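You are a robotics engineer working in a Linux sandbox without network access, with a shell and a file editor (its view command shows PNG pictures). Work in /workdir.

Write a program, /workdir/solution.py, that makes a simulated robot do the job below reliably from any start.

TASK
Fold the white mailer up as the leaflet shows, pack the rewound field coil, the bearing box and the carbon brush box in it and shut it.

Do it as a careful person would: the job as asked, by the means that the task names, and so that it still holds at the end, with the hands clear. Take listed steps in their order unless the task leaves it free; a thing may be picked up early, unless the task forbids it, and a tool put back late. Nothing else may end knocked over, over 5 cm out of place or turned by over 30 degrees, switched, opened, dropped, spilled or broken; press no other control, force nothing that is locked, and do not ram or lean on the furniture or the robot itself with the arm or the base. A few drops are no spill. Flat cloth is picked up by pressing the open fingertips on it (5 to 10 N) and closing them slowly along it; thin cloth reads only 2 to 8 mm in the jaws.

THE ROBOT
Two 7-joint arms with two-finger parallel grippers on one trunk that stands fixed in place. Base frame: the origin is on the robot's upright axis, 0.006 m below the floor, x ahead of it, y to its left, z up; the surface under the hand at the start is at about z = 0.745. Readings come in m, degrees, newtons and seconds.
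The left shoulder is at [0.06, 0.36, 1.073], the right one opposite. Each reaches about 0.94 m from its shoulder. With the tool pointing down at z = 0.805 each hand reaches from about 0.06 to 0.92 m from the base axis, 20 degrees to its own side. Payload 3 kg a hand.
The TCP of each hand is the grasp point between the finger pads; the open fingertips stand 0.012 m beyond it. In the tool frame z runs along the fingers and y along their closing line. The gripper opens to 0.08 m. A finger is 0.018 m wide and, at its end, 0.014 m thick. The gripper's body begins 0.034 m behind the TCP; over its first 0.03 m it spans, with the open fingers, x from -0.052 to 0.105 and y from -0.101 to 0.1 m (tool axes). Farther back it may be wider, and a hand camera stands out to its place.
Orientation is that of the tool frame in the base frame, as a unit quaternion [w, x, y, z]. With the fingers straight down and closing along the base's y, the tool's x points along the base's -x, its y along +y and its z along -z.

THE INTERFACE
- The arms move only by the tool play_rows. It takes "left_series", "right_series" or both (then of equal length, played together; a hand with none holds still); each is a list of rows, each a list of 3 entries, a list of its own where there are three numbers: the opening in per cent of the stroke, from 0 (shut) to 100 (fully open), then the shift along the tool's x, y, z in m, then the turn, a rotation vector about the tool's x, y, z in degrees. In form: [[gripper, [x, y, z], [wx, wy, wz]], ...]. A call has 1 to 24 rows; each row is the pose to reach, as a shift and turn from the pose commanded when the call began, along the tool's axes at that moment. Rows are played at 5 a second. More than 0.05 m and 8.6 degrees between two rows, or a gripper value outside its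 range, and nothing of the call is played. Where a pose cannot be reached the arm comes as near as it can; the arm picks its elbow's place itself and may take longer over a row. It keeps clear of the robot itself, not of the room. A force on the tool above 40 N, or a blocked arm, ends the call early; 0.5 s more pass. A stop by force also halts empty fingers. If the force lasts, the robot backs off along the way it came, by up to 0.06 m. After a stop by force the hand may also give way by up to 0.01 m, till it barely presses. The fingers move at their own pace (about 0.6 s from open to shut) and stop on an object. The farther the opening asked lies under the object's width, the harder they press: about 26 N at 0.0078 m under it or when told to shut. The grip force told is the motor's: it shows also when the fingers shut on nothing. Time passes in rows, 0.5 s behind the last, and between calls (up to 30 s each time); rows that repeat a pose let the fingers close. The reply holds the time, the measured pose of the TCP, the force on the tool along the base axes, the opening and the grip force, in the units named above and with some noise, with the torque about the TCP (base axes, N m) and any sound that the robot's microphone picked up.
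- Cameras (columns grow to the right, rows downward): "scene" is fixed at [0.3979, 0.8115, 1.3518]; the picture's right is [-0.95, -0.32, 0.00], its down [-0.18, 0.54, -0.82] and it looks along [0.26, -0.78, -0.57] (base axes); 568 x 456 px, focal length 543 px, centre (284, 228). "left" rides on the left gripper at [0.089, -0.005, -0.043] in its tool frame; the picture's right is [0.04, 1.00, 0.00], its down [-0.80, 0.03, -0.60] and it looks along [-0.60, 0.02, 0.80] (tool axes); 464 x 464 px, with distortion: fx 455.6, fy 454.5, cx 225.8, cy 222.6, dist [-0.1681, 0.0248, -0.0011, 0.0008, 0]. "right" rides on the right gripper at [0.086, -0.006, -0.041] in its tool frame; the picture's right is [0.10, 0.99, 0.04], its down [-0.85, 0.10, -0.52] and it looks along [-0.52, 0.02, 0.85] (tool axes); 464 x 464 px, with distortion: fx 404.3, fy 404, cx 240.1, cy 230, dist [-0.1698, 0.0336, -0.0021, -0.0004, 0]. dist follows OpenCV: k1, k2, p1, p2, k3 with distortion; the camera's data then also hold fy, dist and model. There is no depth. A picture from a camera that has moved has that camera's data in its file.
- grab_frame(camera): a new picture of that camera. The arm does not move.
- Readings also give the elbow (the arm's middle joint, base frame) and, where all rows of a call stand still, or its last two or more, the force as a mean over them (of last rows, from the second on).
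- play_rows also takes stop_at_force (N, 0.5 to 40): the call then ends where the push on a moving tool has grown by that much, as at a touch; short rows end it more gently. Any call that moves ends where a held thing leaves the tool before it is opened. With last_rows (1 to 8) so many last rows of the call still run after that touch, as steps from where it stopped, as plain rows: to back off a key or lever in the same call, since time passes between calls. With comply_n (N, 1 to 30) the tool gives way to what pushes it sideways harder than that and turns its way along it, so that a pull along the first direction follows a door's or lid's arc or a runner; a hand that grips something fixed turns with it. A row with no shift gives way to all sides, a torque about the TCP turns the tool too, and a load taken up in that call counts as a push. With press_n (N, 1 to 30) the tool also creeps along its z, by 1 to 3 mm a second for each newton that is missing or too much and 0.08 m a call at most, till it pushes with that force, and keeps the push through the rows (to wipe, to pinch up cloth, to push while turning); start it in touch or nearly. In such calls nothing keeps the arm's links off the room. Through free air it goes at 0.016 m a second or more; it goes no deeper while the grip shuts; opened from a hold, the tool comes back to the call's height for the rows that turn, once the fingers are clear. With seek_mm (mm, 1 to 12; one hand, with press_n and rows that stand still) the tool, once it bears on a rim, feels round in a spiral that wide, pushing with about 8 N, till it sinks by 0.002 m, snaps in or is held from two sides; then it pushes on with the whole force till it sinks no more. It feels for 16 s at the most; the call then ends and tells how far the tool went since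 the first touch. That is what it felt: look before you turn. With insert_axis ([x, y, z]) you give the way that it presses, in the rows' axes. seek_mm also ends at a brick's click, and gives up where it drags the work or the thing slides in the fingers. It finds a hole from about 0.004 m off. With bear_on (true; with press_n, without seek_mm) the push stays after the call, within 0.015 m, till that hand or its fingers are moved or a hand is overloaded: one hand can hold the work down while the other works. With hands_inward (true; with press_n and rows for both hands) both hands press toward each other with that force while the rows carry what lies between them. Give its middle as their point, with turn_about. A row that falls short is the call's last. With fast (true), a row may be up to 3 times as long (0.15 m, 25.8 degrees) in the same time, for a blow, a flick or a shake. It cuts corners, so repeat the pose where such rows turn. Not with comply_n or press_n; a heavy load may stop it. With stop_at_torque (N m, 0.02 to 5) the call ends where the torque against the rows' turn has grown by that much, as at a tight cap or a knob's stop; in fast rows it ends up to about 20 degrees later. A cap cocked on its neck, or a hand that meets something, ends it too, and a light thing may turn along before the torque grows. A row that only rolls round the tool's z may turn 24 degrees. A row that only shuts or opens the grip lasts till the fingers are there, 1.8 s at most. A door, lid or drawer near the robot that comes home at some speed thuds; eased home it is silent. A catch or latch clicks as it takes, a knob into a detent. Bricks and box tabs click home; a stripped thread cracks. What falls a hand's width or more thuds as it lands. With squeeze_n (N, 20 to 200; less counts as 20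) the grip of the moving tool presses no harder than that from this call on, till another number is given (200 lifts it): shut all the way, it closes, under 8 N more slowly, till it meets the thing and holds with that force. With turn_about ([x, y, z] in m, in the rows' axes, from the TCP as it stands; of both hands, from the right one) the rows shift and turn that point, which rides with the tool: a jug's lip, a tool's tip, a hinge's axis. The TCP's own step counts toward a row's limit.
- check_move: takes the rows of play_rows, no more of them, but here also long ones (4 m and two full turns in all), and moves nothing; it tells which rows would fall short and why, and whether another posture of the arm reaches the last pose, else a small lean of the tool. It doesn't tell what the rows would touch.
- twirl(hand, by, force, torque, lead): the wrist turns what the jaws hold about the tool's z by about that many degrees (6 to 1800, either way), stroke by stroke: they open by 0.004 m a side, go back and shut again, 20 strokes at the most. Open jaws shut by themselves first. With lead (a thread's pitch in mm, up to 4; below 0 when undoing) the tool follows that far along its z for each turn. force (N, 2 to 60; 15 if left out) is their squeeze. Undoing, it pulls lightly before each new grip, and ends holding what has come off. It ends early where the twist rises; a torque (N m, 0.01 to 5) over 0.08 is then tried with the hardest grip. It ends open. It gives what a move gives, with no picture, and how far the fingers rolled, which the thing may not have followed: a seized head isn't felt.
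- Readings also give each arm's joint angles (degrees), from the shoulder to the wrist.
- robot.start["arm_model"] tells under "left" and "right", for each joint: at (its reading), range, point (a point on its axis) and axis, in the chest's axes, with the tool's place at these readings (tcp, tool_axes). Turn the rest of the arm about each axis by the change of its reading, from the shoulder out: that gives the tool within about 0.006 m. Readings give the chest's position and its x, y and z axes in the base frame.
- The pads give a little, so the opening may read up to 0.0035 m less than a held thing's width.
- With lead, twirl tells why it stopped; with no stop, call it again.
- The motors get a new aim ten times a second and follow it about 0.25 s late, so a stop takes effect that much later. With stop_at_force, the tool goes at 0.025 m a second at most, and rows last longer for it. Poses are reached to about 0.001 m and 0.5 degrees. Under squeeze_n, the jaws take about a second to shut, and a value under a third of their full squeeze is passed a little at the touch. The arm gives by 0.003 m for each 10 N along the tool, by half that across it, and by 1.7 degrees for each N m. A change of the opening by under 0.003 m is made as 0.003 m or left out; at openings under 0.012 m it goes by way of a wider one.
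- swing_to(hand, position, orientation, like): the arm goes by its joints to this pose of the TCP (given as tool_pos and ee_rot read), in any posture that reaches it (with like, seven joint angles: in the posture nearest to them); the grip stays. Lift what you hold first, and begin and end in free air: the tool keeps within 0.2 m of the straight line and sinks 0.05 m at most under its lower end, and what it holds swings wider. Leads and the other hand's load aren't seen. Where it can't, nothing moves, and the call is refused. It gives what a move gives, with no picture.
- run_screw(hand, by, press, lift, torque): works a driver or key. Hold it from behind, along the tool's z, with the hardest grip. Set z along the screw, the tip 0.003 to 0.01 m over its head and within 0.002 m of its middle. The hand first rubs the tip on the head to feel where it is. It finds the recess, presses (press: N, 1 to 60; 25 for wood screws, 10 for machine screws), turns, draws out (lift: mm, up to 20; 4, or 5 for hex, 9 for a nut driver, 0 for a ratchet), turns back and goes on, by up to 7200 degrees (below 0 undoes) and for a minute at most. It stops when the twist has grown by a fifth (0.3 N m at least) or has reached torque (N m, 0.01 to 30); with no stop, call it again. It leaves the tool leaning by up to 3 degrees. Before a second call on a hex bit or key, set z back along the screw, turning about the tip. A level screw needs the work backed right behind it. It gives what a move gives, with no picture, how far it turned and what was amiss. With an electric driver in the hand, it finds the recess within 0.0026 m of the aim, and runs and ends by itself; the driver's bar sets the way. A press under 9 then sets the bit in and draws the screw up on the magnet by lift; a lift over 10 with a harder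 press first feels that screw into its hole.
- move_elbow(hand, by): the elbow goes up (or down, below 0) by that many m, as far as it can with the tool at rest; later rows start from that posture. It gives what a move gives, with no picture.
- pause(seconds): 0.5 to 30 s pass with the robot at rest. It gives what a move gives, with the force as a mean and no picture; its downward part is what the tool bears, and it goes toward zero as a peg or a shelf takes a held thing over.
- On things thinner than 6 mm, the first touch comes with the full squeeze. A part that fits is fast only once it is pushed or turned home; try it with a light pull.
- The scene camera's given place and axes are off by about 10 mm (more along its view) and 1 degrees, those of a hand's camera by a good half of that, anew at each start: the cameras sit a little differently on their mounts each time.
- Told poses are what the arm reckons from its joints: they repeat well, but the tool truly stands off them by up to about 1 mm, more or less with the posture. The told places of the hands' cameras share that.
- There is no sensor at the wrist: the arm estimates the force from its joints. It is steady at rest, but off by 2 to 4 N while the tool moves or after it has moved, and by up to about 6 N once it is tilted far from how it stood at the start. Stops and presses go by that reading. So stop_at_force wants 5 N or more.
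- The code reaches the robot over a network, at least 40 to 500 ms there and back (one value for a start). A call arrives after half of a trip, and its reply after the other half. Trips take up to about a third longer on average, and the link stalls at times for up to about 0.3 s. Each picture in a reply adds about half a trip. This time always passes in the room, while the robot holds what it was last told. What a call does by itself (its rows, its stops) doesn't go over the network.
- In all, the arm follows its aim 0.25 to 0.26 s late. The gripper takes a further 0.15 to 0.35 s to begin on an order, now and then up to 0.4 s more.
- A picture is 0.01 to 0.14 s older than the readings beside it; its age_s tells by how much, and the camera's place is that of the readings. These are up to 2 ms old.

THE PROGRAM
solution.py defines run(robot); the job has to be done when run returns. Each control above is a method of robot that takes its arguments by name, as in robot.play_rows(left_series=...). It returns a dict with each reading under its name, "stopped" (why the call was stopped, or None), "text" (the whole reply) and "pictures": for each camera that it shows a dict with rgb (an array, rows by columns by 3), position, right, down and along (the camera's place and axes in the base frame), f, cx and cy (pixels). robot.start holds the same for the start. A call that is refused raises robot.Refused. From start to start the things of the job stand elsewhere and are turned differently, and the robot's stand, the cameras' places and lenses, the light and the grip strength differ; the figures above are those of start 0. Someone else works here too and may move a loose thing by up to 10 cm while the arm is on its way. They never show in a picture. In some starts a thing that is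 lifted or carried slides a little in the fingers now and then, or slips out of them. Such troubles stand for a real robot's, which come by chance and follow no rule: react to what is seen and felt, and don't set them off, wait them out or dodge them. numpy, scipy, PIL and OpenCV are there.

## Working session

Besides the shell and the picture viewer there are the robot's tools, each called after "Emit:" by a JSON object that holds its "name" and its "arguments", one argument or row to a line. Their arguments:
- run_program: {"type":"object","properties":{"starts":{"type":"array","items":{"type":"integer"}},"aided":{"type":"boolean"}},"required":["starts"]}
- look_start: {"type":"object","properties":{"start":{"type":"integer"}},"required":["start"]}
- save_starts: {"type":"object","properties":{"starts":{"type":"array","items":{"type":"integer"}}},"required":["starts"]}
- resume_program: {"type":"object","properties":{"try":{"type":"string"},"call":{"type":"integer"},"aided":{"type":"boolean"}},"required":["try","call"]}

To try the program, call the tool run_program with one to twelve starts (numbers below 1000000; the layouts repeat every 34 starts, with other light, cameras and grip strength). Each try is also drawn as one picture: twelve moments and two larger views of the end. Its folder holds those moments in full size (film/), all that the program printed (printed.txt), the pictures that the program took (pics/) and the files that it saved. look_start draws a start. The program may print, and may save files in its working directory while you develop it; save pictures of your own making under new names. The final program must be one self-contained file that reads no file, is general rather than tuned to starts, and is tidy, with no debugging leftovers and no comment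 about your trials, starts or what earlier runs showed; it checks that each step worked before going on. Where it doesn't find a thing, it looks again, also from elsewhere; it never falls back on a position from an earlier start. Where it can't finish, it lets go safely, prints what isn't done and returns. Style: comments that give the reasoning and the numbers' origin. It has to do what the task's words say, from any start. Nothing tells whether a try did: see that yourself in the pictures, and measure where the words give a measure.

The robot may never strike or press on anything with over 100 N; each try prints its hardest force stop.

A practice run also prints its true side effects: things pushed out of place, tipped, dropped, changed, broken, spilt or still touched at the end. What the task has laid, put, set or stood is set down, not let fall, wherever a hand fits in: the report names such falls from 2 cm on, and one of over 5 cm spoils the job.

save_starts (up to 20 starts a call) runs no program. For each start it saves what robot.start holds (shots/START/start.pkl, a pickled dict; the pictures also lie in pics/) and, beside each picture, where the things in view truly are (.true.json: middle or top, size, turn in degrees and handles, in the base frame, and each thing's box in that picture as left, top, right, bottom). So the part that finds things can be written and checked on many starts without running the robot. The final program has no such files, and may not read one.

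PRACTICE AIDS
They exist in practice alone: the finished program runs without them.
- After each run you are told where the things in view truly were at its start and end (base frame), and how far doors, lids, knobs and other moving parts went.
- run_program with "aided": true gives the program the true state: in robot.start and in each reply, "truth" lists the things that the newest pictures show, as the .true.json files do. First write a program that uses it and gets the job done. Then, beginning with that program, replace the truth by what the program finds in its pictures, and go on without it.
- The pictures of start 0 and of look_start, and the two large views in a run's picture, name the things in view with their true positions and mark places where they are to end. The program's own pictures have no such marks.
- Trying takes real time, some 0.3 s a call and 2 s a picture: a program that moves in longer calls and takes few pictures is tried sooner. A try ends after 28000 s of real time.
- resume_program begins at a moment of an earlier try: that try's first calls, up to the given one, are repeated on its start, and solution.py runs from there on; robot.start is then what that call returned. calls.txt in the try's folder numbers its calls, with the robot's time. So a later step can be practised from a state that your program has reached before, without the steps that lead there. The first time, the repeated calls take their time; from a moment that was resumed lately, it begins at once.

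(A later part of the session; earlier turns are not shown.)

```bash
cd /workdir && ./sm 4 | sed 's/ err [^ ]*//' | grep -v "watch moved [-0-9]*,[-0-9]*,[-0-9]*d \(F=6[0-9]\|B=6[0-9]\)\?$"
```

```text
/workdir/runs/057_start1/
   ! 109 {'right hand out of reach, approached as far as the arm can': 'row 8 (row 8: joint 7 at its end (1 is at the shoulder); short by 0.005 m and 2.0 degrees)'} 41,24,-5,134,4,22,-52 10,72,-11,45,69,111,118
## back, attempt 1: right hand out of reach, approached as far as the arm can
   ! 113 {'right hand out of reach, approached as far as the arm can': 'row 2 (row 2: joint 7 at its end (1 is at the shoulder); short by 0.011 m and 0.0 degrees)'} 42,14,-6,135,2,32,-50 17,78,-33,40,90,120,119
## while letting go: right hand out of reach, approached as far as the arm can
## Not done: back, and all that comes after it.
/workdir/runs/057_start5/
== 114 watch moved 0,1,0d F=63 B=52 rfe=69 rbe=64
== 127 watch moved 0,0,0d F=56 lfe=70 lbe=67
== 145 watch moved -123,30,19d F=33 ro=33
== 165 watch moved -4,-175,-142d B=54 ro=39
   ! 208 {'stopped': 'stopped in row 12 (right hand): the force on the tool passed its limit at 60 N (the readings are from after the stop) (hand on the other arm); the commanded pose is now the measured one'}
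## lock1, attempt 1: stopped in row 12 (right hand): the force on the tool passed its limit at 60 N (the readings are from after the stop) (hand on the other arm); the commanded pose is now the measured one
## Not done: lock1, and all that comes after it.
/workdir/runs/057_start8/
== 111 watch moved -3,3,0d B=49 rfe=68 rbe=66
== 124 watch moved 0,0,0d F=56 lfe=70 lbe=71
== 142 watch moved 0,1,0d F=64 B=61 ro=32
== 158 watch moved 0,0,0d F=81 B=92 rfe=90 rbe=90 rw=-5 ro=90 rt=8 ri=6
== 198 watch moved 3,1,0d F=69 B=63 lfe=63 lbe=60 rfe=70 rbe=69 rw=-1 ro=49 rt=39 ri=66
## lock1, attempt 1: it did not stay folded
## Not done: lock1, and all that comes after it.
/workdir/runs/057_start14/
== 121 watch moved -1,2,0d F=62 B=50 rfe=69 rbe=63
== 134 watch moved 1,0,0d F=55 lfe=72 lbe=74
== 152 watch moved 0,0,0d F=63 B=63 ro=32
== 167 watch moved 0,0,0d F=92 B=92 rfe=90 rbe=90 rw=-4 ro=90 rt=7 ri=6
== 205 watch moved 2,1,0d F=69 B=64 lfe=64 lbe=66 rfe=70 rbe=68 ro=50 rt=39 ri=66
## lock1, attempt 1: it did not stay folded
## Not done: lock1, and all that comes after it.
```

```bash
cd /workdir && ls && wc -l src/*.py dev/aid.py
```

```text
build
dev
full
last
lf
pics
res
runs
shots
show
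sm
solution.py
src
start0
tmp
  196 src/1_base.py
  144 src/2_arms.py
  326 src/3_sight.py
  114 src/4_move.py
  300 src/5_fold.py
  138 src/6_job.py
   96 dev/aid.py
 1314 total
```

```bash
cd /workdir && cat src/1_base.py src/2_arms.py
```

```text
"""Fold the white roll-end mailer, pack the three motor spares in it and shut it.

Units are mm, degrees and newtons.  Two frames are used, both with z = 0 on the bench top:
the bench frame (x to the robot's right, y ahead) and the mailer frame (origin in the middle of
the mailer's floor, x along it, y toward the lid).  A `side` is +1 for right and -1 for left and
names a hand as well as the half of the mailer on which that hand works.
"""
import re
from contextlib import suppress

import cv2
import numpy as np
from scipy import ndimage
from scipy.optimize import least_squares
from scipy.spatial.transform import Rotation

LEFT, RIGHT = SIDES = (-1, 1)
NAME = {LEFT: "left", RIGHT: "right"}
TIP = 12.0        # the fingertips stand this far beyond the TCP
OPEN = 80.0       # the jaws' stroke
STIFFNESS = 2.6   # N for each mm that a fingertip is commanded into something rigid


class Setback(Exception):
    """A step did not come out as planned."""


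# ---------------------------------------------------------------- geometry

def turn(axis, degrees):
    axis = np.eye(3)["xyz".index(axis)] if isinstance(axis, str) else np.asarray(axis, float)
    return cv2.Rodrigues(axis * np.radians(degrees))[0]


def turn_vector(R):
    return np.degrees(Rotation.from_matrix(R).as_rotvec())


def pose(p=(0, 0, 0), R=np.eye(3)):
    T = np.eye(4)
    T[:3, :3], T[:3, 3] = R, p
    return T


def flat_pose(x, y, yaw):
    return pose((x, y, 0), turn("z", yaw))


def inverse(T):
    return pose(-T[:3, :3].T @ T[:3, 3], T[:3, :3].T)


def apply(T, points):
    return np.asarray(points, float) @ T[:3, :3].T + T[:3, 3]


def about(point, axis, degrees):
    """The turn about a line through a point."""
    R = turn(axis, degrees)
    return pose(point - R @ point, R)


def shifted(T, x=0, y=0, z=0):
    return pose((x, y, z)) @ T


def mirrored(T, side):
    """A pose written for the right hand, carried over to the hand of `side`."""
    return np.diag([side, 1, 1, 1.0]) @ T @ np.diag([1, side, 1, 1.0])


def cos_sin(degrees):
    return np.array([np.cos(np.radians(degrees)), np.sin(np.radians(degrees))])


def wrapped(degrees, period=360):
    return (degrees + period / 2) % period - period / 2


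def tool(camera, inward=0, ahead=0):
    """Orientation of the right hand.

    With the fingers down, its camera points outward (camera = 0), to the robot (90) or inward
    (180).  Then the fingers are swung inward, and then ahead, by so many degrees.
    """
    return turn("x", ahead) @ turn("y", inward) @ turn("z", -camera) @ np.diag([1.0, -1, -1])


def at(place, R, point=(0, 0, TIP)):
    """The pose with orientation R that brings a point of the tool to a place."""
    return pose(np.asarray(place, float) - R @ point, R)


def tip_corners(width):
    """Outer corners of the fingertips: a finger is 18 wide and 14 thick."""
    return np.array([[x, y, TIP] for x in (-9, 9) for y in (-14 - width / 2, 14 + width / 2)])


def resting(place, R, normal=(0, 0, 1), corners=tip_corners(0)):
    """The pose in which the corners' middle is over `place` and the lowest of them on its plane."""
    middle = corners.mean(0)
    return at(place - np.asarray(normal) * ((corners - middle) @ R.T @ normal).min(), R, middle)


def poking(place, R, normal, corners=tip_corners(0)):
    """The pose in which whichever corner leads toward a surface touches it at `place`."""
    height = corners @ R.T @ normal
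    weight = np.exp((height.min() - height) / 1.5)   # hands over smoothly from corner to corner
    corner = weight @ corners / weight.sum()
    return at(place + np.asarray(normal) * (R @ corner @ normal - height.min()), R, corner)


def blend(A, B, t):
    """A pose between two (base frame).  Lean and twist are blended apart, so that the camera never
    turns through "away from the robot", where the last joint's range ends."""
    upright = np.diag([-1.0, 1, -1])

    def lean_and_twist(R):
        axis = np.array([R[1, 2], -R[0, 2], 0])
        sine = np.linalg.norm(axis)
        lean = axis / max(sine, 1e-12) * np.arctan2(sine, -R[2, 2])
        Q = cv2.Rodrigues(-lean)[0] @ R @ upright
        return np.array([lean[0], lean[1], np.degrees(np.arctan2(Q[1, 0], Q[0, 0]))])

    x, y, twist = (1 - t) * lean_and_twist(A[:3, :3]) + t * lean_and_twist(B[:3, :3])
    R = cv2.Rodrigues(np.array([x, y, 0]))[0] @ turn("z", twist) @ upright
    return pose((1 - t) * A[:3, 3] + t * B[:3, 3], R)


# ---------------------------------------------------------------- the mailer's die cut

CARD = 3.0   # thickness; the creases bend about the card's middle


def die_cut():
    """panel: (parent, a point of its crease, the crease's axis, outline), as measured on the flat
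    blank.  Every crease is at 0 degrees when flat and at 90 in the finished box."""
    def other_half(points):
        return [(-x, y) for x, y in points[::-1]]

    ear = [(94.7, 64.5), (148, 64.5), (151, 67.7), (151, 106.5), (126.5, 120), (94.7, 122)]
    wing = [(87, 126.5), (96, 128), (104, 132), (113, 139), (122, 148.5), (131, 161), (141, 176.6),
            (141, 217.7), (87, 237)]
    tuck = [(83, 244), (83, 279), (81.3, 287.3), (76.6, 294.2), (69.7, 298.9), (61.4, 300.5)]
    panels = {}
    for name, parent, y, half in (("floor", None, 0, [(98, -61.5), (98, 61.5)]),
                                  ("front", "floor", -61.5, [(95, -124), (95, -61.5)]),
                                  ("back", "floor", 61.5, [(95, 61.5), (95, 124)]),
                                  ("lid", "back", 124, [(87, 124), (87, 244)]),
                                  ("tuck", "lid", 244, tuck)):
        panels[name] = (parent, (0, y, CARD / 2), (np.sign(y), 0, 0), np.array(half + other_half(half)))
    for side in SIDES:
        for name, parent, x, outline in (
                ("front ear", "front", 94.7, [(x, -y) for x, y in ear[::-1]]),
                ("back ear", "back", 94.7, ear),
                ("wing", "lid", 87, wing),
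                ("outer", "floor", 98, [(98, -63), (161.5, -63), (161.5, 63), (98, 63)]),
                ("top", ("outer", side), 161.5, [(161.5, -59), (168.3, -59), (168.3, 59), (161.5, 59)]),
                ("inner", ("top", side), 168.3, [(168.3, -59), (228.5, -55.8), (228.5, 55.8), (168.3, 59)])):
            outline = outline if side == RIGHT else other_half(outline)
            panels[name, side] = (parent, (side * x, 0, CARD / 2), (0, -side, 0), np.array(outline))
    return panels


def outward_normals(outline):
    sides = np.roll(outline, -1, axis=0) - outline
    return sides[:, ::-1] * (1, -1) / np.linalg.norm(sides, axis=1, keepdims=True)


def outline_points():
    """Every 8 mm round each flat panel: the panel's number, a point, the way along and the way out."""
    rows = []
    for number, (_, _, _, outline) in enumerate(PANELS.values()):
        for a, b, (x, y) in zip(outline, np.roll(outline, -1, axis=0), outward_normals(outline)):
            count = round(np.linalg.norm(b - a) / 8)
            rows += [(number, (*(a + (b - a) * (i + 0.5) / count), CARD / 2), (-y, x, 0), (x, y, 0))
                     for i in range(count)]
    return [np.array(column) for column in zip(*rows)]


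PANELS = die_cut()
OUTLINE = outline_points()
FRONT_CREASE = np.array(PANELS["front"][1])
LID_CREASE = np.array([0, 61.5, 64.0])   # with the back wall upright
BLANK_MIDDLE = np.array([0, 58.0, 0])    # of the smallest circle (radius 258) round the flat blank


def panel_frames(angles):
    """For each panel, the motion from the flat blank to its place with these crease angles."""
    frames = {"floor": np.eye(4)}
    for name, (parent, point, axis, _) in PANELS.items():
        if parent:
            frames[name] = frames[parent] @ about(np.array(point), axis, angles.get(name, 0))
    return frames


# ---------------------------------------------------------------- moving the arms

ABOVE_ALL = 285                           # a hand at this height clears the upright lid
ASIDE = pose((420, 400, 330), tool(90))   # where an idle hand waits, in the bench frame


class Arms:
    """Plays paths, given in `frame`, and keeps track of what the hands were last told."""

    def __init__(self, robot):
        self.robot = robot
        self.reading = robot.start
        self.frame = np.eye(4)
        self.told = {side: self.measured(side) for side in SIDES}
        self.width = {side: min(self.opening(side), OPEN) for side in SIDES}
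        self.clicked = False

    def measured(self, side):
        w, x, y, z = self.reading[NAME[side] + "_ee_rot"]
        return pose(1000 * np.array(self.reading[NAME[side] + "_tool_pos"]),
                    Rotation.from_quat([x, y, z, w]).as_matrix())

    def opening(self, side):
        return 1000 * self.reading[NAME[side] + "_gripper_width"]

    def force(self, side):
        key = NAME[side] + "_mean force"
        return self.frame[:3, :3].T @ self.reading.get(key, self.reading[NAME[side] + "_wrist_force"])

    def here(self, side):
        return inverse(self.frame) @ self.told[side]

    def tip(self, side):
        """Where the middle between the fingertips really is."""
        return apply(inverse(self.frame) @ self.measured(side), (0, 0, TIP))

    def call(self, control, **arguments):
        try:
            reply = getattr(self.robot, control)(**arguments)
        except self.robot.Refused as refusal:
            raise Setback(f"refused: {refusal}") from None
        if "left_tool_pos" in reply:
            self.reading = reply
        self.clicked |= "click" in str(reply.get("heard", ""))
        return reply

    def move(self, side, path=None, width=None, **how):
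        return self.move_both({side: path}, {side: width}, **how)

    def nudge(self, side, x=0, y=0, z=0, width=None, **how):
        return self.move(side, shifted(self.here(side), x, y, z), width, **how)

    def jaws(self, side, width, **how):
        self.move(side, None, width, hold=2, **how)

    def move_both(self, paths, widths=None, step=20, hold=0, over=None, **options):
        """Go through the poses in `paths` (side: a pose or a list) with the openings in `widths`,
        `step` mm a row at most, and stay for `hold` rows.  With `over`, the way to the first pose
        leads up to that height, across and down.  True if an asked-for touch ended the move."""
        stations = {}
        for side, path in paths.items():
            path = self.here(side) if path is None else path
            path = path if isinstance(path, list) else [path]
            if over:
                path = [shifted(T, z=max(over - T[2, 3], 0)) for T in (self.here(side), path[0])] + path
            width = (widths or {}).get(side)
            if not isinstance(width, list):
                self.width[side] = self.width[side] if width is None else width
                width = [self.width[side]] * len(path)
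            stations[side] = [(self.told[side], self.width[side])]
            stations[side] += [(self.frame @ T, w) for T, w in zip(path, width)]
        rows = {side: [] for side in stations}
        for i in range(max(map(len, stations.values())) - 1):
            legs = {side: (s[min(i, len(s) - 1)], s[min(i + 1, len(s) - 1)]) for side, s in stations.items()}
            count = max(self.rows_needed(a[0], b[0], 40 if over and i < 3 else step) for a, b in legs.values())
            for side, ((A, wa), (B, wb)) in legs.items():
                rows[side] += [(blend(A, B, t), wa + (wb - wa) * t) for t in np.arange(1, count + 1) / count]
        return self.play({side: r + r[-1:] * hold for side, r in rows.items()}, options)

    @staticmethod
    def rows_needed(A, B, step):
        turns = [blend(A, B, t)[:3, :3] for t in np.linspace(0, 1, 5)]
        degrees = 4 * max(np.linalg.norm(turn_vector(a.T @ b)) for a, b in zip(turns, turns[1:]))
        # 8 degrees a row keeps under the limit of 8.6.
        return max(1, int(np.ceil(max(np.linalg.norm(B[:3, 3] - A[:3, 3]) / step, degrees / 8) - 1e-6)))

    def play(self, rows, options):
        while any(rows.values()):
            series = {}
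            for side, r in rows.items():
                steps = [(inverse(self.told[side]) @ T, w) for T, w in r[:24]]
                series[NAME[side] + "_series"] = [
                    [float(np.clip(100 * w / OPEN, 0, 100)), (D[:3, 3] / 1000).tolist(),
                     turn_vector(D[:3, :3]).tolist()] for D, w in steps]
            reply = self.call("play_rows", **series, **options)
            stop = reply["stopped"] or next((key for key in reply if "out of reach" in key), "")
            row = re.search(r"row (\d+)", stop)
            played = int(row.group(1)) if row else 24
            for side, r in rows.items():
                self.told[side], self.width[side] = r[:played][-1]
            rows = {side: r[played:] for side, r in rows.items()}
            if not stop:
                continue
            # After any stop the robot takes both hands' measured poses as the commanded ones.
            meant, self.told = self.told, {side: self.measured(side) for side in SIDES}
            if "held thing left" in stop:
                # Card that gives way between the jaws sets this off too.  Go on, with both hands
                # back at their aims; whoever holds something checks the opening afterwards.
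                remaining = max(map(len, rows.values()))
                for side in SIDES:
                    aim = [(meant[side], self.width[side])]
                    rows[side] = aim + (rows.get(side) or aim * remaining)
            elif "stop_at_force" in options and "as was asked" in stop:
                return True
            else:
                raise Setback(stop)
        return False

    def unwind(self):
        """Over many moves an arm's first and third joint wind up against each other, till it is in
        its own way.  With the hands in free air, this brings the elbows back over the shoulders."""
        for side in SIDES:
            joints = self.reading[NAME[side] + "_joint angles"]
            if abs(joints[2]) > 30:
                x, y, z, w = Rotation.from_matrix(self.told[side][:3, :3]).as_quat().tolist()
                like = [wrapped(joints[0] + joints[2]), 0, 0, joints[3], 0, 45, joints[6]]
                with suppress(Setback):
                    self.call("swing_to", hand=NAME[side], position=(self.told[side][:3, 3] / 1000).tolist(),
                              orientation=[w, x, y, z], like=[float(angle) for angle in like])
                    self.told = {side: self.measured(side) for side in SIDES}

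    def feel_down(self, side, depth, step=1.5):
        """Lower the hand till it touches; the height of its fingertips then, or None."""
        touched = self.nudge(side, z=-depth, step=step, stop_at_force=5)
        return self.tip(side)[2] if touched else None

    def bear_down(self, side, newtons, steps=8):
        """Shift the hand up or down, 3 mm a step at most, till it reads this upward force."""
        for _ in range(steps):
            missing = newtons - self.force(side)[2]
            if abs(missing) > 2:
                self.nudge(side, z=-np.clip(missing / STIFFNESS, -3, 3), hold=2)
```

```bash
cd /workdir && cat src/5_fold.py src/6_job.py
```

```text
# ---------------------------------------------------------------- folding (all in the mailer frame)
#
# A crease keeps about 0.6 of the angle to which it was bent, less 9 degrees, so each one is bent
# well past where it is to stay.  The mailer weighs next to nothing: one hand holds it while the
# other folds.  Poses are written for the right hand and mirrored for the left.

def press_down(arms, side, x, y, R, newtons, over=None):
    """Hold the card on the bench with the open fingertips."""
    on_card = mirrored(resting((x, y, CARD), R, corners=tip_corners(OPEN)), side)
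    arms.move(side, [shifted(on_card, z=70), shifted(on_card, z=6)], OPEN, over=over)
    arms.move(side, shifted(on_card, z=-newtons / STIFFNESS), step=2.5)


def check_grip(arms, side, least, most, what):
    if not least < arms.opening(side) < most:
        raise Setback(f"the {NAME[side]} hand does not hold {what}")


def pinch_front_wall(arms, side, angle, x=55, inward=0):
    """Take the front wall, near its end, as a handle.  Returns the hand's pose."""
    c, s = cos_sin(angle)
    grip = mirrored(at((x, -61.5 - 52 * c, 1.5 + 52 * s), tool(0, inward, 90 - angle), (0, 0, 0)), side)
    arms.move(side, [shifted(grip, z=70), grip], 70, over=ABOVE_ALL)
    arms.jaws(side, 0)
    check_grip(arms, side, 1.5, 5, "the front wall")
    return grip


def fold_front(arms):
    """The front wall hangs over the bench's edge.  A fingertip gets under it and bends it over to
    139 degrees, where its ears meet the side walls."""
    def on_wall(angle):
        # With more than 15 degrees of lean, the hand would come down on the robot's own stand.
        # So the wall's edge rides on the side of the fingers till the tip can reach in farther.
        R = tool(80, *(np.interp(angle, (75, 135), ends) for ends in ((0, 5), (15, 0))))
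        wall = panel_frames({"front": angle})["front"]
        return mirrored(poking(apply(wall, (60, np.interp(angle, (0, 45), (-117.5, -111.5)), 0)), R, -wall[:3, 2]), LEFT)

    holder = tool(90, 0, -45)
    below = shifted(on_wall(0), z=-15)
    arms.move_both({LEFT: shifted(below, y=-20, z=120), RIGHT: at((45, 25, 100), holder)}, {LEFT: 0, RIGHT: OPEN}, step=30)
    press_down(arms, RIGHT, 45, 25, holder, 22)
    arms.move(LEFT, shifted(below, y=-20, z=30), hold=1)
    if arms.move(LEFT, [shifted(below, y=-20), shifted(below, y=-7)], step=5, stop_at_force=8):
        raise Setback("there is no room under the front wall")
    arms.move(LEFT, [shifted(below, y=-1), on_wall(0)], step=4)
    arms.move(LEFT, [on_wall(a) for a in np.linspace(0, 139, 18)], step=10, hold=1)
    arms.move(LEFT, [on_wall(a) for a in np.linspace(139, 45, 9)] + [shifted(on_wall(45), y=-10, z=60)])
    arms.nudge(RIGHT, z=70)


def wing_grip(angle, tilt=0, width=0, inset=0, slant=0):
    """The right hand round the flat right wing, with the back wall at `angle` and the floor tipped
    up by `tilt`.  The finger behind the wing touches it."""
    flat = at((125, 199.5 - inset, 1.5), tool(180, 55, slant - 90), (0, width / 2, 0))
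    return about(FRONT_CREASE, "x", tilt) @ panel_frames({"back": angle})["back"] @ flat


def fold_back(arms, place):
    """Lift the blank by its front wall, take the right lid wing from the side and swing lid and
    back wall over together: the back wall's crease has the longest lever, so only it gives.
    On the way the blank is brought back from the bench's edge, to `place` (base frame)."""
    under = wing_grip(20, width=OPEN, slant=28)   # slanted to keep the hand's body off the bench
    arms.move(RIGHT, shifted(under, x=90, z=80), OPEN, over=200)
    handle = pinch_front_wall(arms, LEFT, 90)
    arms.frame = place
    arms.move(LEFT, pose((0, 0, 65), turn("y", -17)) @ handle, step=10)
    arms.move(RIGHT, [shifted(under, x=60), under])
    check_grip(arms, LEFT, 1.5, 5, "the front wall")
    arms.move_both({LEFT: handle, RIGHT: wing_grip(4, 23, OPEN)}, step=10)
    # The jaws lag two rows behind the arm, so they are told each opening that much earlier.
    arms.move(RIGHT, [wing_grip(4, 23, w) for w in (70, 55, 40, 25, 10, 3, 3)], [60, 45, 30, 15, 5, 0, 0], hold=2)
    check_grip(arms, RIGHT, 1.5, 5, "the lid wing")
    arms.move(RIGHT, [wing_grip(a, np.interp(a, (4, 50), (23, 0))) for a in np.linspace(4, 90, 14)])
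    # The upright lid holds the blank down while the left hand moves out of its way.
    arms.move(RIGHT, wing_grip(90, inset=4), step=2)
    arms.move(LEFT, None, 50)
    arms.move(LEFT, [shifted(handle, z=40), shifted(handle, x=-150, z=40)], OPEN)
    press_down(arms, LEFT, 200, 0, tool(0, 20), 18)
    arms.move(RIGHT, [wing_grip(a, inset=2) for a in np.linspace(90, 137, 9)], hold=2)
    arms.move(RIGHT, [wing_grip(a, inset=2) for a in np.linspace(135, 64, 11)])
    arms.jaws(RIGHT, 60)
    arms.move_both({RIGHT: arms.here(RIGHT) @ pose((0, 0, -60)), LEFT: shifted(arms.here(LEFT), z=60)})


def fold_ear(arms, side, wall, wall_angle, over):
    """Push an ear round to 140 degrees with the shut fingers; it springs back to about 70."""
    end = 1 if wall == "back" else -1
    corners = np.vstack([tip_corners(0), tip_corners(0) - (0, 0, 10)]) - (0, 0, TIP)

    def on_ear(angle, gap=0):
        # These leans keep the hand's body clear of the bench, the lid and its wing.
        if wall == "back":
            R = tool(np.interp(angle, (0, 112), (152, 230)), 50, np.interp(angle, (0, 40, 112), (-5, 0, 21)))
        else:
            R = tool(np.interp(angle, (0, 112), (160, 130)), np.interp(angle, (60, 140), (40, 25)), -5)
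        name = (wall + " ear", RIGHT)
        ear = panel_frames({wall: wall_angle + 3 * cos_sin(angle)[1], name: angle})[name]
        out = -ear[:3, 2]
        return mirrored(at(apply(ear, (133, end * 96.5, 0)) + out * (gap - (corners @ R.T @ out).min()), R), side)

    start = on_ear(0, 8)
    arms.move(side, [shifted(start, x=side * 70, z=50), shifted(start, x=side * 45, z=10), start], 0, over=over)
    arms.move(side, [on_ear(a) for a in np.linspace(0, 140, 14)], hold=1)
    arms.move(side, [on_ear(a) for a in np.linspace(140, 60, 7)] + [shifted(on_ear(60), x=side * 50, z=50)])


def fold_ears(arms, side, angles):
    press_down(arms, -side, 200, 0, tool(0, 20), 18, ABOVE_ALL)
    over = ABOVE_ALL
    for wall in ("back", "front"):
        if angles[wall + " ear", side] < 55:
            fold_ear(arms, side, wall, angles[wall], over)
            over = None


def astride(side, x, z, inward, width):
    """Jaws across the side wall, camera to the robot: the inner fingertip is at (x, z)."""
    return mirrored(at((x, 0, z), tool(90, inward, 8), (0, width / 2 + 7, TIP)), side)


# Places (x, z, lean) of the fingertip that pushes a side wall from 45 degrees to upright.
STANDING_UP = [(170, 76, 35), (140, 90, 28), (115, 95, 18), (97, 95, 14)]


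def raise_side(arms, side, handle, over=None):
    """The other hand lifts the mailer by `handle` so that this one gets under the side wall."""
    under = mirrored(at((205, 0, 31), tool(180, 65)), side)
    arms.move(side, [shifted(under, x=side * 60, z=70), shifted(under, x=side * 55, z=5)], 0, over=over)
    arms.move(-side, pose((0, 0, 45), turn("y", -10 * side)) @ handle, step=10)
    arms.move(side, under)
    arms.move(-side, handle, step=10)
    check_grip(arms, -side, 1.5, 5, "the front wall")
    half_up = mirrored(at((192, 0, 55), tool(150, 50)), side)
    arms.move(side, [half_up] + [astride(side, *place, 0) for place in STANDING_UP], step=10)


def hold_ears(side, width, y=0, z=0):
    """Nearly level fingers lying on the top edges of both ears of a side."""
    return mirrored(at((96, y, z + np.interp(width, (6, 20, 38, 56, 80), (54, 59, 65, 69, 72))), tool(180, 70)), side)


def roll_side(arms, side):
    """From the upright side wall on: the inner finger rolls its upper half over the ears and down,
    the jaws squeeze it against the outer wall and the hand presses its tabs into their slots."""
    def squeezing(width, z=0):
        # The outer pad bears on the wall's top edge.  Leaning 12 degrees, the inner finger lifts
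        # the tabs a little as it closes; level, they would lock on the floor short of the slots.
        x = np.interp(width, (14, 46), (99.5, 104))
        return mirrored(at((x, -3, 65 + z), tool(90, -12, 8), (0, -max(width, 14) / 2, TIP - 36)), side)

    arms.clicked = False
    arms.move(side, [astride(side, 95, 97, 10, w) for w in (5, 15, 30, 46)], [15, 30, 46, 46])
    over = [astride(side, *place, 46) for place in ((80, 101, 5), (62, 92, 0), (52, 73, 0), (52, 50, 0))]
    if arms.move(side, over, step=5, stop_at_force=22):
        raise Setback(f"the {NAME[side]} side wall does not go over its ears")
    arms.move(side, squeezing(46, 1), step=6)
    for widths in ([38, 32, 27], [23, 19, 16]):
        arms.move(side, [squeezing(w) for w in widths], widths, hold=2)
    # Level again, the jaws close to the wall's own 10 mm, which brings the tabs over the slots
    # without much friction at the pads, and the palm comes down on the wall's top.
    for width in (8, 6, 10):
        if not arms.clicked:
            level = mirrored(at((95, 2, 26), tool(90, 0, 8)), side)
            arms.move(side, level, 16, step=4, hold=1)
            arms.jaws(side, width)
            arms.bear_down(side, 31)
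            arms.move(side, level, step=4)
    arms.jaws(side, 46)
    arms.nudge(side, z=70)
    return arms.clicked


def crease_first_side(arms, angles):
    """Bend the right side wall up once, so that it stays off the bench when both hands have let go.
    Folding the ears has pushed the back wall out by some 10 degrees, so that is stood up again too."""
    handle = pinch_front_wall(arms, LEFT, angles["front"] + 8)
    raise_side(arms, RIGHT, handle, ABOVE_ALL)
    arms.move(RIGHT, [astride(RIGHT, *place, 0) for place in STANDING_UP[::-1] + [(200, 62, 35), (250, 90, 35)]], step=12)
    behind = wing_grip(angles["back"] - 9, width=50)
    arms.move(RIGHT, [shifted(behind, x=90, z=20), shifted(behind, x=40), behind], 50)
    arms.move(RIGHT, [wing_grip(a, width=50) for a in (55, 70, 80, 86, 86, 86, 75, 65, 54)])
    arms.nudge(RIGHT, x=70, z=20)
    arms.jaws(LEFT, 40)
    arms.move(LEFT, handle @ pose((0, 0, -60)))


def lock_first_side(arms, eyes):
    """The right wall only rolls over ears that are down.  So the left hand lays its fingers on the
    two left ears and closes them, which draws front and back wall upright and holds the mailer."""
    # An ear's tip lies 1.1 mm farther out for each degree that its wall leans.
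    middle = 0.55 * (eyes.angles["front"] - eyes.angles["back"])
    on_ears = hold_ears(LEFT, OPEN, middle)
    arms.move_both({LEFT: [shifted(on_ears, x=-90, z=70), shifted(on_ears, x=-40, z=25), shifted(on_ears, z=9)],
                    RIGHT: [astride(RIGHT, 240, 130, 35, 0), astride(RIGHT, 230, 70, 35, 0)]},
                   {LEFT: OPEN, RIGHT: 0}, over=ABOVE_ALL, hold=2)
    press = arms.force(LEFT)[2] + 12   # tilted this far, the hand reads a force even in free air
    arms.bear_down(LEFT, press)
    arms.move(RIGHT, [astride(RIGHT, *place, 0) for place in [(195, 62, 35)] + STANDING_UP], step=8)
    for widths in ([72, 64, 56], [50, 44, 38], [32, 26, 20], [15]):
        z = arms.here(LEFT)[2, 3] - hold_ears(LEFT, arms.width[LEFT])[2, 3]
        arms.move(LEFT, [hold_ears(LEFT, w, middle * (w - 15) / 65, z) for w in widths], widths, step=4, hold=2)
        arms.bear_down(LEFT, press, 1)
    eyes.read_mailer([eyes.view(LEFT)], {"front": 86, "back": 86, ("outer", RIGHT): 90, ("front ear", RIGHT): 90, ("back ear", RIGHT): 90})
    locked = roll_side(arms, RIGHT)
    arms.nudge(LEFT, z=35)
    arms.nudge(LEFT, x=-90, z=20)
    return locked


def lock_second_side(arms, side):
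    """Front and back wall now stand by themselves, and their ears lie on this side wall.  The open
    jaws go in between the ears and spread, which bends both to 170 degrees: they stay at 90."""
    def between_ears(x, z=42):
        return mirrored(at((x, 0, z), tool(180, 60)), side)

    handle = pinch_front_wall(arms, -side, 88, 68, 30)
    arms.move(side, [between_ears(190, 120), between_ears(155)], 50, over=ABOVE_ALL)
    arms.move(side, between_ears(62), step=10)
    arms.move(side, [between_ears(62)] * 3, [60, 68, 73], hold=3)
    arms.move(side, None, 50, hold=1)
    arms.move(side, between_ears(155), step=12)
    raise_side(arms, side, handle)
    locked = roll_side(arms, side)
    arms.jaws(-side, 50)
    arms.nudge(-side, z=70)
    return locked


def front_fingertip(R, width):
    """Inner and outer edge of that fingertip which is nearer to the robot."""
    return np.array([[0, -np.sign(R[1, 1]) * y, TIP] for y in (width / 2, width / 2 + 14)])


def fold_wing(arms, side):
    """With the lid upright, one finger goes round the wing's crease and the other stays behind the
    lid; then the jaws squeeze the wing flat on the lid, which also makes a firm hold of the lid."""
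    R = tool(180, 80)

    def on_wing(angle, gap=0):
        wing = panel_frames({"back": 90, ("wing", RIGHT): angle})["wing", RIGHT]
        out = -wing[:3, 2]
        place = apply(wing, (121, 197, 0)) + out * (gap + 1.5 * abs(out[0]))
        return mirrored(poking(place, R, out, front_fingertip(R, 50)), side)

    start = on_wing(0, 12)
    arms.move(side, [shifted(start, x=side * 90, z=60), shifted(start, x=side * 50), start], 50, over=ABOVE_ALL)
    arms.move(side, [on_wing(a) for a in np.linspace(0, 155, 17)])
    shutting = [mirrored(at((56, y, 137), R), side) for y in (68, 64, 62, 61, 60)]
    arms.move(side, shutting, [35, 25, 15, 5, 0], hold=2)
    check_grip(arms, side, 4.5, 12, "the lid and its wing")


def let_wing_go(arms, side):
    arms.nudge(side, y=-12, width=50, hold=2)
    arms.nudge(side, x=side * 40, y=-2, step=8)
    arms.nudge(side, x=side * 80, z=20)


def on_tuck(angle, gap=0):
    """The left hand's front finger on the tuck flap of the upright lid.  At 108 degrees the jaws,
    38 apart, clasp the corner: that finger lies on the flap and the other one behind the lid."""
    R = tool(0, 10, np.interp(angle, (0, 108), (-20, -30)))
    tuck = panel_frames({"back": 90, "tuck": angle})["tuck"]
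    out = -tuck[:3, 2]
    place = apply(tuck, (0, 244 + np.interp(angle, (50, 108), (44, 37)), 0)) + out * gap
    return mirrored(resting(place, R, out, front_fingertip(R, 38)), LEFT)


def shut_lid(arms):
    """Fold both wings and the tuck flap, and swing the lid down with the flap held in."""
    def on_lid(angle, ahead, width):
        place = apply(panel_frames({"back": 90, "lid": angle})["lid"], (0, 217, -1.5))
        return mirrored(at(place, tool(0, 10, ahead), (0, -width / 2, TIP)), LEFT)

    for side in SIDES:
        # The other hand steadies the lid by its flap and presses the box on the bench through it.
        flap = mirrored(at((30, 61.5, 212), tool(0, 10)), -side)
        arms.move(-side, [shifted(flap, z=50), flap], 70, over=ABOVE_ALL)
        arms.jaws(-side, 0)
        check_grip(arms, -side, 1.5, 5, "the tuck flap")
        arms.nudge(-side, z=-3)
        fold_wing(arms, side)
        if side == LEFT:
            let_wing_go(arms, LEFT)
            arms.jaws(RIGHT, 50)
            arms.move(RIGHT, [shifted(flap, z=50), shifted(flap, x=180, z=70)], step=30)
    arms.jaws(LEFT, 38)
    start = on_tuck(0, 15)
    arms.move(LEFT, start, over=265)
    arms.move(LEFT, [on_tuck(a) for a in np.linspace(0, 108, 16)], step=8)
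    let_wing_go(arms, RIGHT)
    # The flap's tip passes inside the front wall if it is bent by 104 degrees or more.
    arms.move(LEFT, [about(LID_CREASE, "x", a) @ on_tuck(108) for a in np.linspace(0, 72, 19)])
    # Now the flap is 16 mm in.  The front finger makes way and the other one presses the lid home.
    arms.move(LEFT, [on_lid(72, 30, 46), on_lid(73, 20, 60), on_lid(74, 15, 60)], 60)
    arms.move(LEFT, [on_lid(a, 10, 60) for a in (78, 82, 86, 89, 92)], step=3, hold=2)
    arms.nudge(LEFT, z=60)


# ---------------------------------------------------------------- the job

class Unfinished(Exception):
    """A step failed for good."""


class Job:
    def __init__(self, robot):
        self.arms = Arms(robot)
        self.eyes = Eyes(self.arms)
        self.room = self.inland = self.goal = None

    def let_go(self):
        """Open both hands a little and draw them back along their fingers."""
        for side in SIDES:
            for distance in (0, 70):
                try:
                    self.arms.move(side, self.arms.here(side) @ pose((0, 0, -distance)),
                                   max(self.arms.width[side], min(self.arms.opening(side) + 15 * (not distance), OPEN)),
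                                   step=10, hold=2, squeeze_n=200)
                except Setback as setback:
                    print("while letting go:", setback)

    def persist(self, what, step, *arguments, tries=4):
        for attempt in range(tries):
            try:
                return step(*arguments, attempt)
            except Setback as setback:
                print(f"{what}, attempt {attempt + 1}: {setback}")
                self.let_go()
        raise Unfinished(what)

    def blank(self):
        return inverse(self.eyes.bench) @ self.eyes.mailer

    def take_stock(self, attempt):
        eyes = self.eyes
        views = eyes.survey(250 + 50 * attempt)
        eyes.find_blank(views)
        eyes.bench = shifted(eyes.bench, z=feel_bench(self.arms, eyes.bare_wood(views)[0]))
        eyes.calibrate(views)
        bare, self.edge = eyes.bare_wood(views)
        self.inland = apply(inverse(self.edge), BENCH_MAP)[..., 1]
        points = BENCH_MAP + (0, 0, GOODS_TOP)
        colours = eyes.colours(views, points)
        eyes.places = {name: spot(name, points, colours, eyes.wood) for name in GOODS}
        ours = np.zeros(bare.shape, np.uint8)
        for *_, outline in PANELS.values():
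            corners = apply(self.blank(), np.pad(outline, ((0, 0), (0, 1))))
            cv2.fillConvexPoly(ours, np.int32((corners - BENCH_MAP[0, 0])[:, :2] / 2), 1)
        for places in eyes.places.values():
            for place in places[:1]:
                ours[np.linalg.norm(BENCH_MAP[..., :2] - place[:2], axis=-1) < 45] = 1
        self.room = distance_to(~bare & (distance_to(ours > 0) > 25) & (self.inland > 25))
        # First the front wall (124 from the middle) is to overhang by 30; then all lies on the bench again.
        self.brink, self.goal = self.edge @ pose((50, 94, 0)), self.edge @ pose((0, 130, 0))

    def in_the_way(self, points):
        """How deep these points lie in the space that the blank and the hands will sweep."""
        start, end = (apply(T, BLANK_MIDDLE) for T in (self.blank(), self.brink))
        x, y, _ = np.moveaxis(abs(apply(inverse(self.goal), points)), -1, 0)
        return np.max([300 - np.linalg.norm(points - middle, axis=-1) for middle in np.linspace(start, end, 5)]
                      + [np.minimum(410 - x, 170 - y), 335 - x], axis=0)

    def clear_away(self, name, attempt):
        places = self.eyes.places
        place = self.eyes.find(name)
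        if self.in_the_way(np.array([*place[:2], 0])) < 5:
            return
        side = nearer_hand(place[0])
        shortfalls = [self.in_the_way(BENCH_MAP) + 5, (120 - self.room) / 2, 2 * (55 - self.inland),
                      stretch(side, BENCH_MAP[..., 0], BENCH_MAP[..., 1]) - 750, -side * BENCH_MAP[..., 0]]
        shortfalls += [90 - np.linalg.norm(BENCH_MAP[..., :2] - other[:2], axis=-1)
                       for key in GOODS if key != name for other in places[key][:1]]
        x, y, _ = best_point(np.linalg.norm(BENCH_MAP[..., :2] - place[:2], axis=-1) + 30 * np.maximum(shortfalls, 0).sum(0))
        pick_up(self.arms, name, place, attempt == 2)
        places[name].insert(0, np.array([x, y]))
        park(self.arms, side, name, x, y)

    def square_blank(self, attempt):
        eyes = self.eyes
        for _ in range(4):
            eyes.find_blank(eyes.views_from(eyes.bench, [pose((250, 380, 500), tool(55, 0, -7))]))
            off = inverse(self.brink) @ self.blank()
            if abs(off[0, 3]) < 20 and abs(off[1, 3]) < 10 and abs(turn_vector(off[:3, :3])[2]) < 4:
                poses = [pose((120, -110, 330), tool(115, 10, -8)), pose((240, -70, 350), tool(60, 0, -8)), pose((170, 60, 330), tool(5, 0))]
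                return eyes.calibrate(eyes.views_from(eyes.mailer, poses))
            slide_blank(self.arms, self.blank(), self.brink)
        raise Setback("the blank does not follow the fingers")

    def fold(self, what, action, expected):
        def step(attempt):
            if attempt:
                self.eyes.watch()
            action()
            self.eyes.watch(expected)
            if any(self.eyes.angles[name] < angle - 15 for name, angle in expected.items()):
                raise Setback("it did not stay folded")
        self.persist(what, step, tries=1)

    def put_in(self, name, end, attempt):
        side = pick_up(self.arms, name, self.eyes.find(name), attempt == 2)
        self.arms.frame = self.eyes.mailer
        pack(self.arms, side, name, end)

    def do(self, first=0, last=99):
        arms, eyes = self.arms, self.eyes
        if not first:
            self.persist("finding the blank", self.take_stock)
            for name in GOODS:
                self.persist(f"setting the {name} aside", self.clear_away, name)
            self.persist("laying the blank square", self.square_blank)
            eyes.watch()
        def back():
            eyes.mailer = eyes.bench @ self.goal
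            fold_back(arms, eyes.mailer)
        def locked(side):
            return {"front": 88, "back": 88, ("outer", side): 89, **{(n, side): 90 for n in ("top", "inner", "front ear", "back ear")}}
        def packing():
            for name, end in zip(GOODS, (RIGHT, LEFT, 0)):
                self.persist(f"packing the {name}", self.put_in, name, end)
        for step in [("front", lambda: fold_front(arms), {"front": 67}),
            ("back", back, {"back": 61}),
            ("ears", lambda: fold_ears(arms, 1, eyes.angles), {("front ear", 1): 70, ("back ear", 1): 70}),
            ("ears", lambda: fold_ears(arms, -1, eyes.angles), {("front ear", -1): 70, ("back ear", -1): 70}),
            ("crease", lambda: crease_first_side(arms, eyes.angles), {("outer", RIGHT): 45}),
            ("lock1", lambda: lock_first_side(arms, eyes), locked(RIGHT)),
            ("lock2", lambda: lock_second_side(arms, LEFT), locked(LEFT)),
            ("pack", packing, {}),
            ("shut", lambda: shut_lid(arms), dict.fromkeys(["lid", "tuck", ("wing", LEFT), ("wing", RIGHT)], 91))][max(first-1,0):last]:
            self.fold(*step)


def run(robot):
    try:
        Job(robot).do()
    except Unfinished as what:
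        print(f"Not done: {what}, and all that comes after it.")
```

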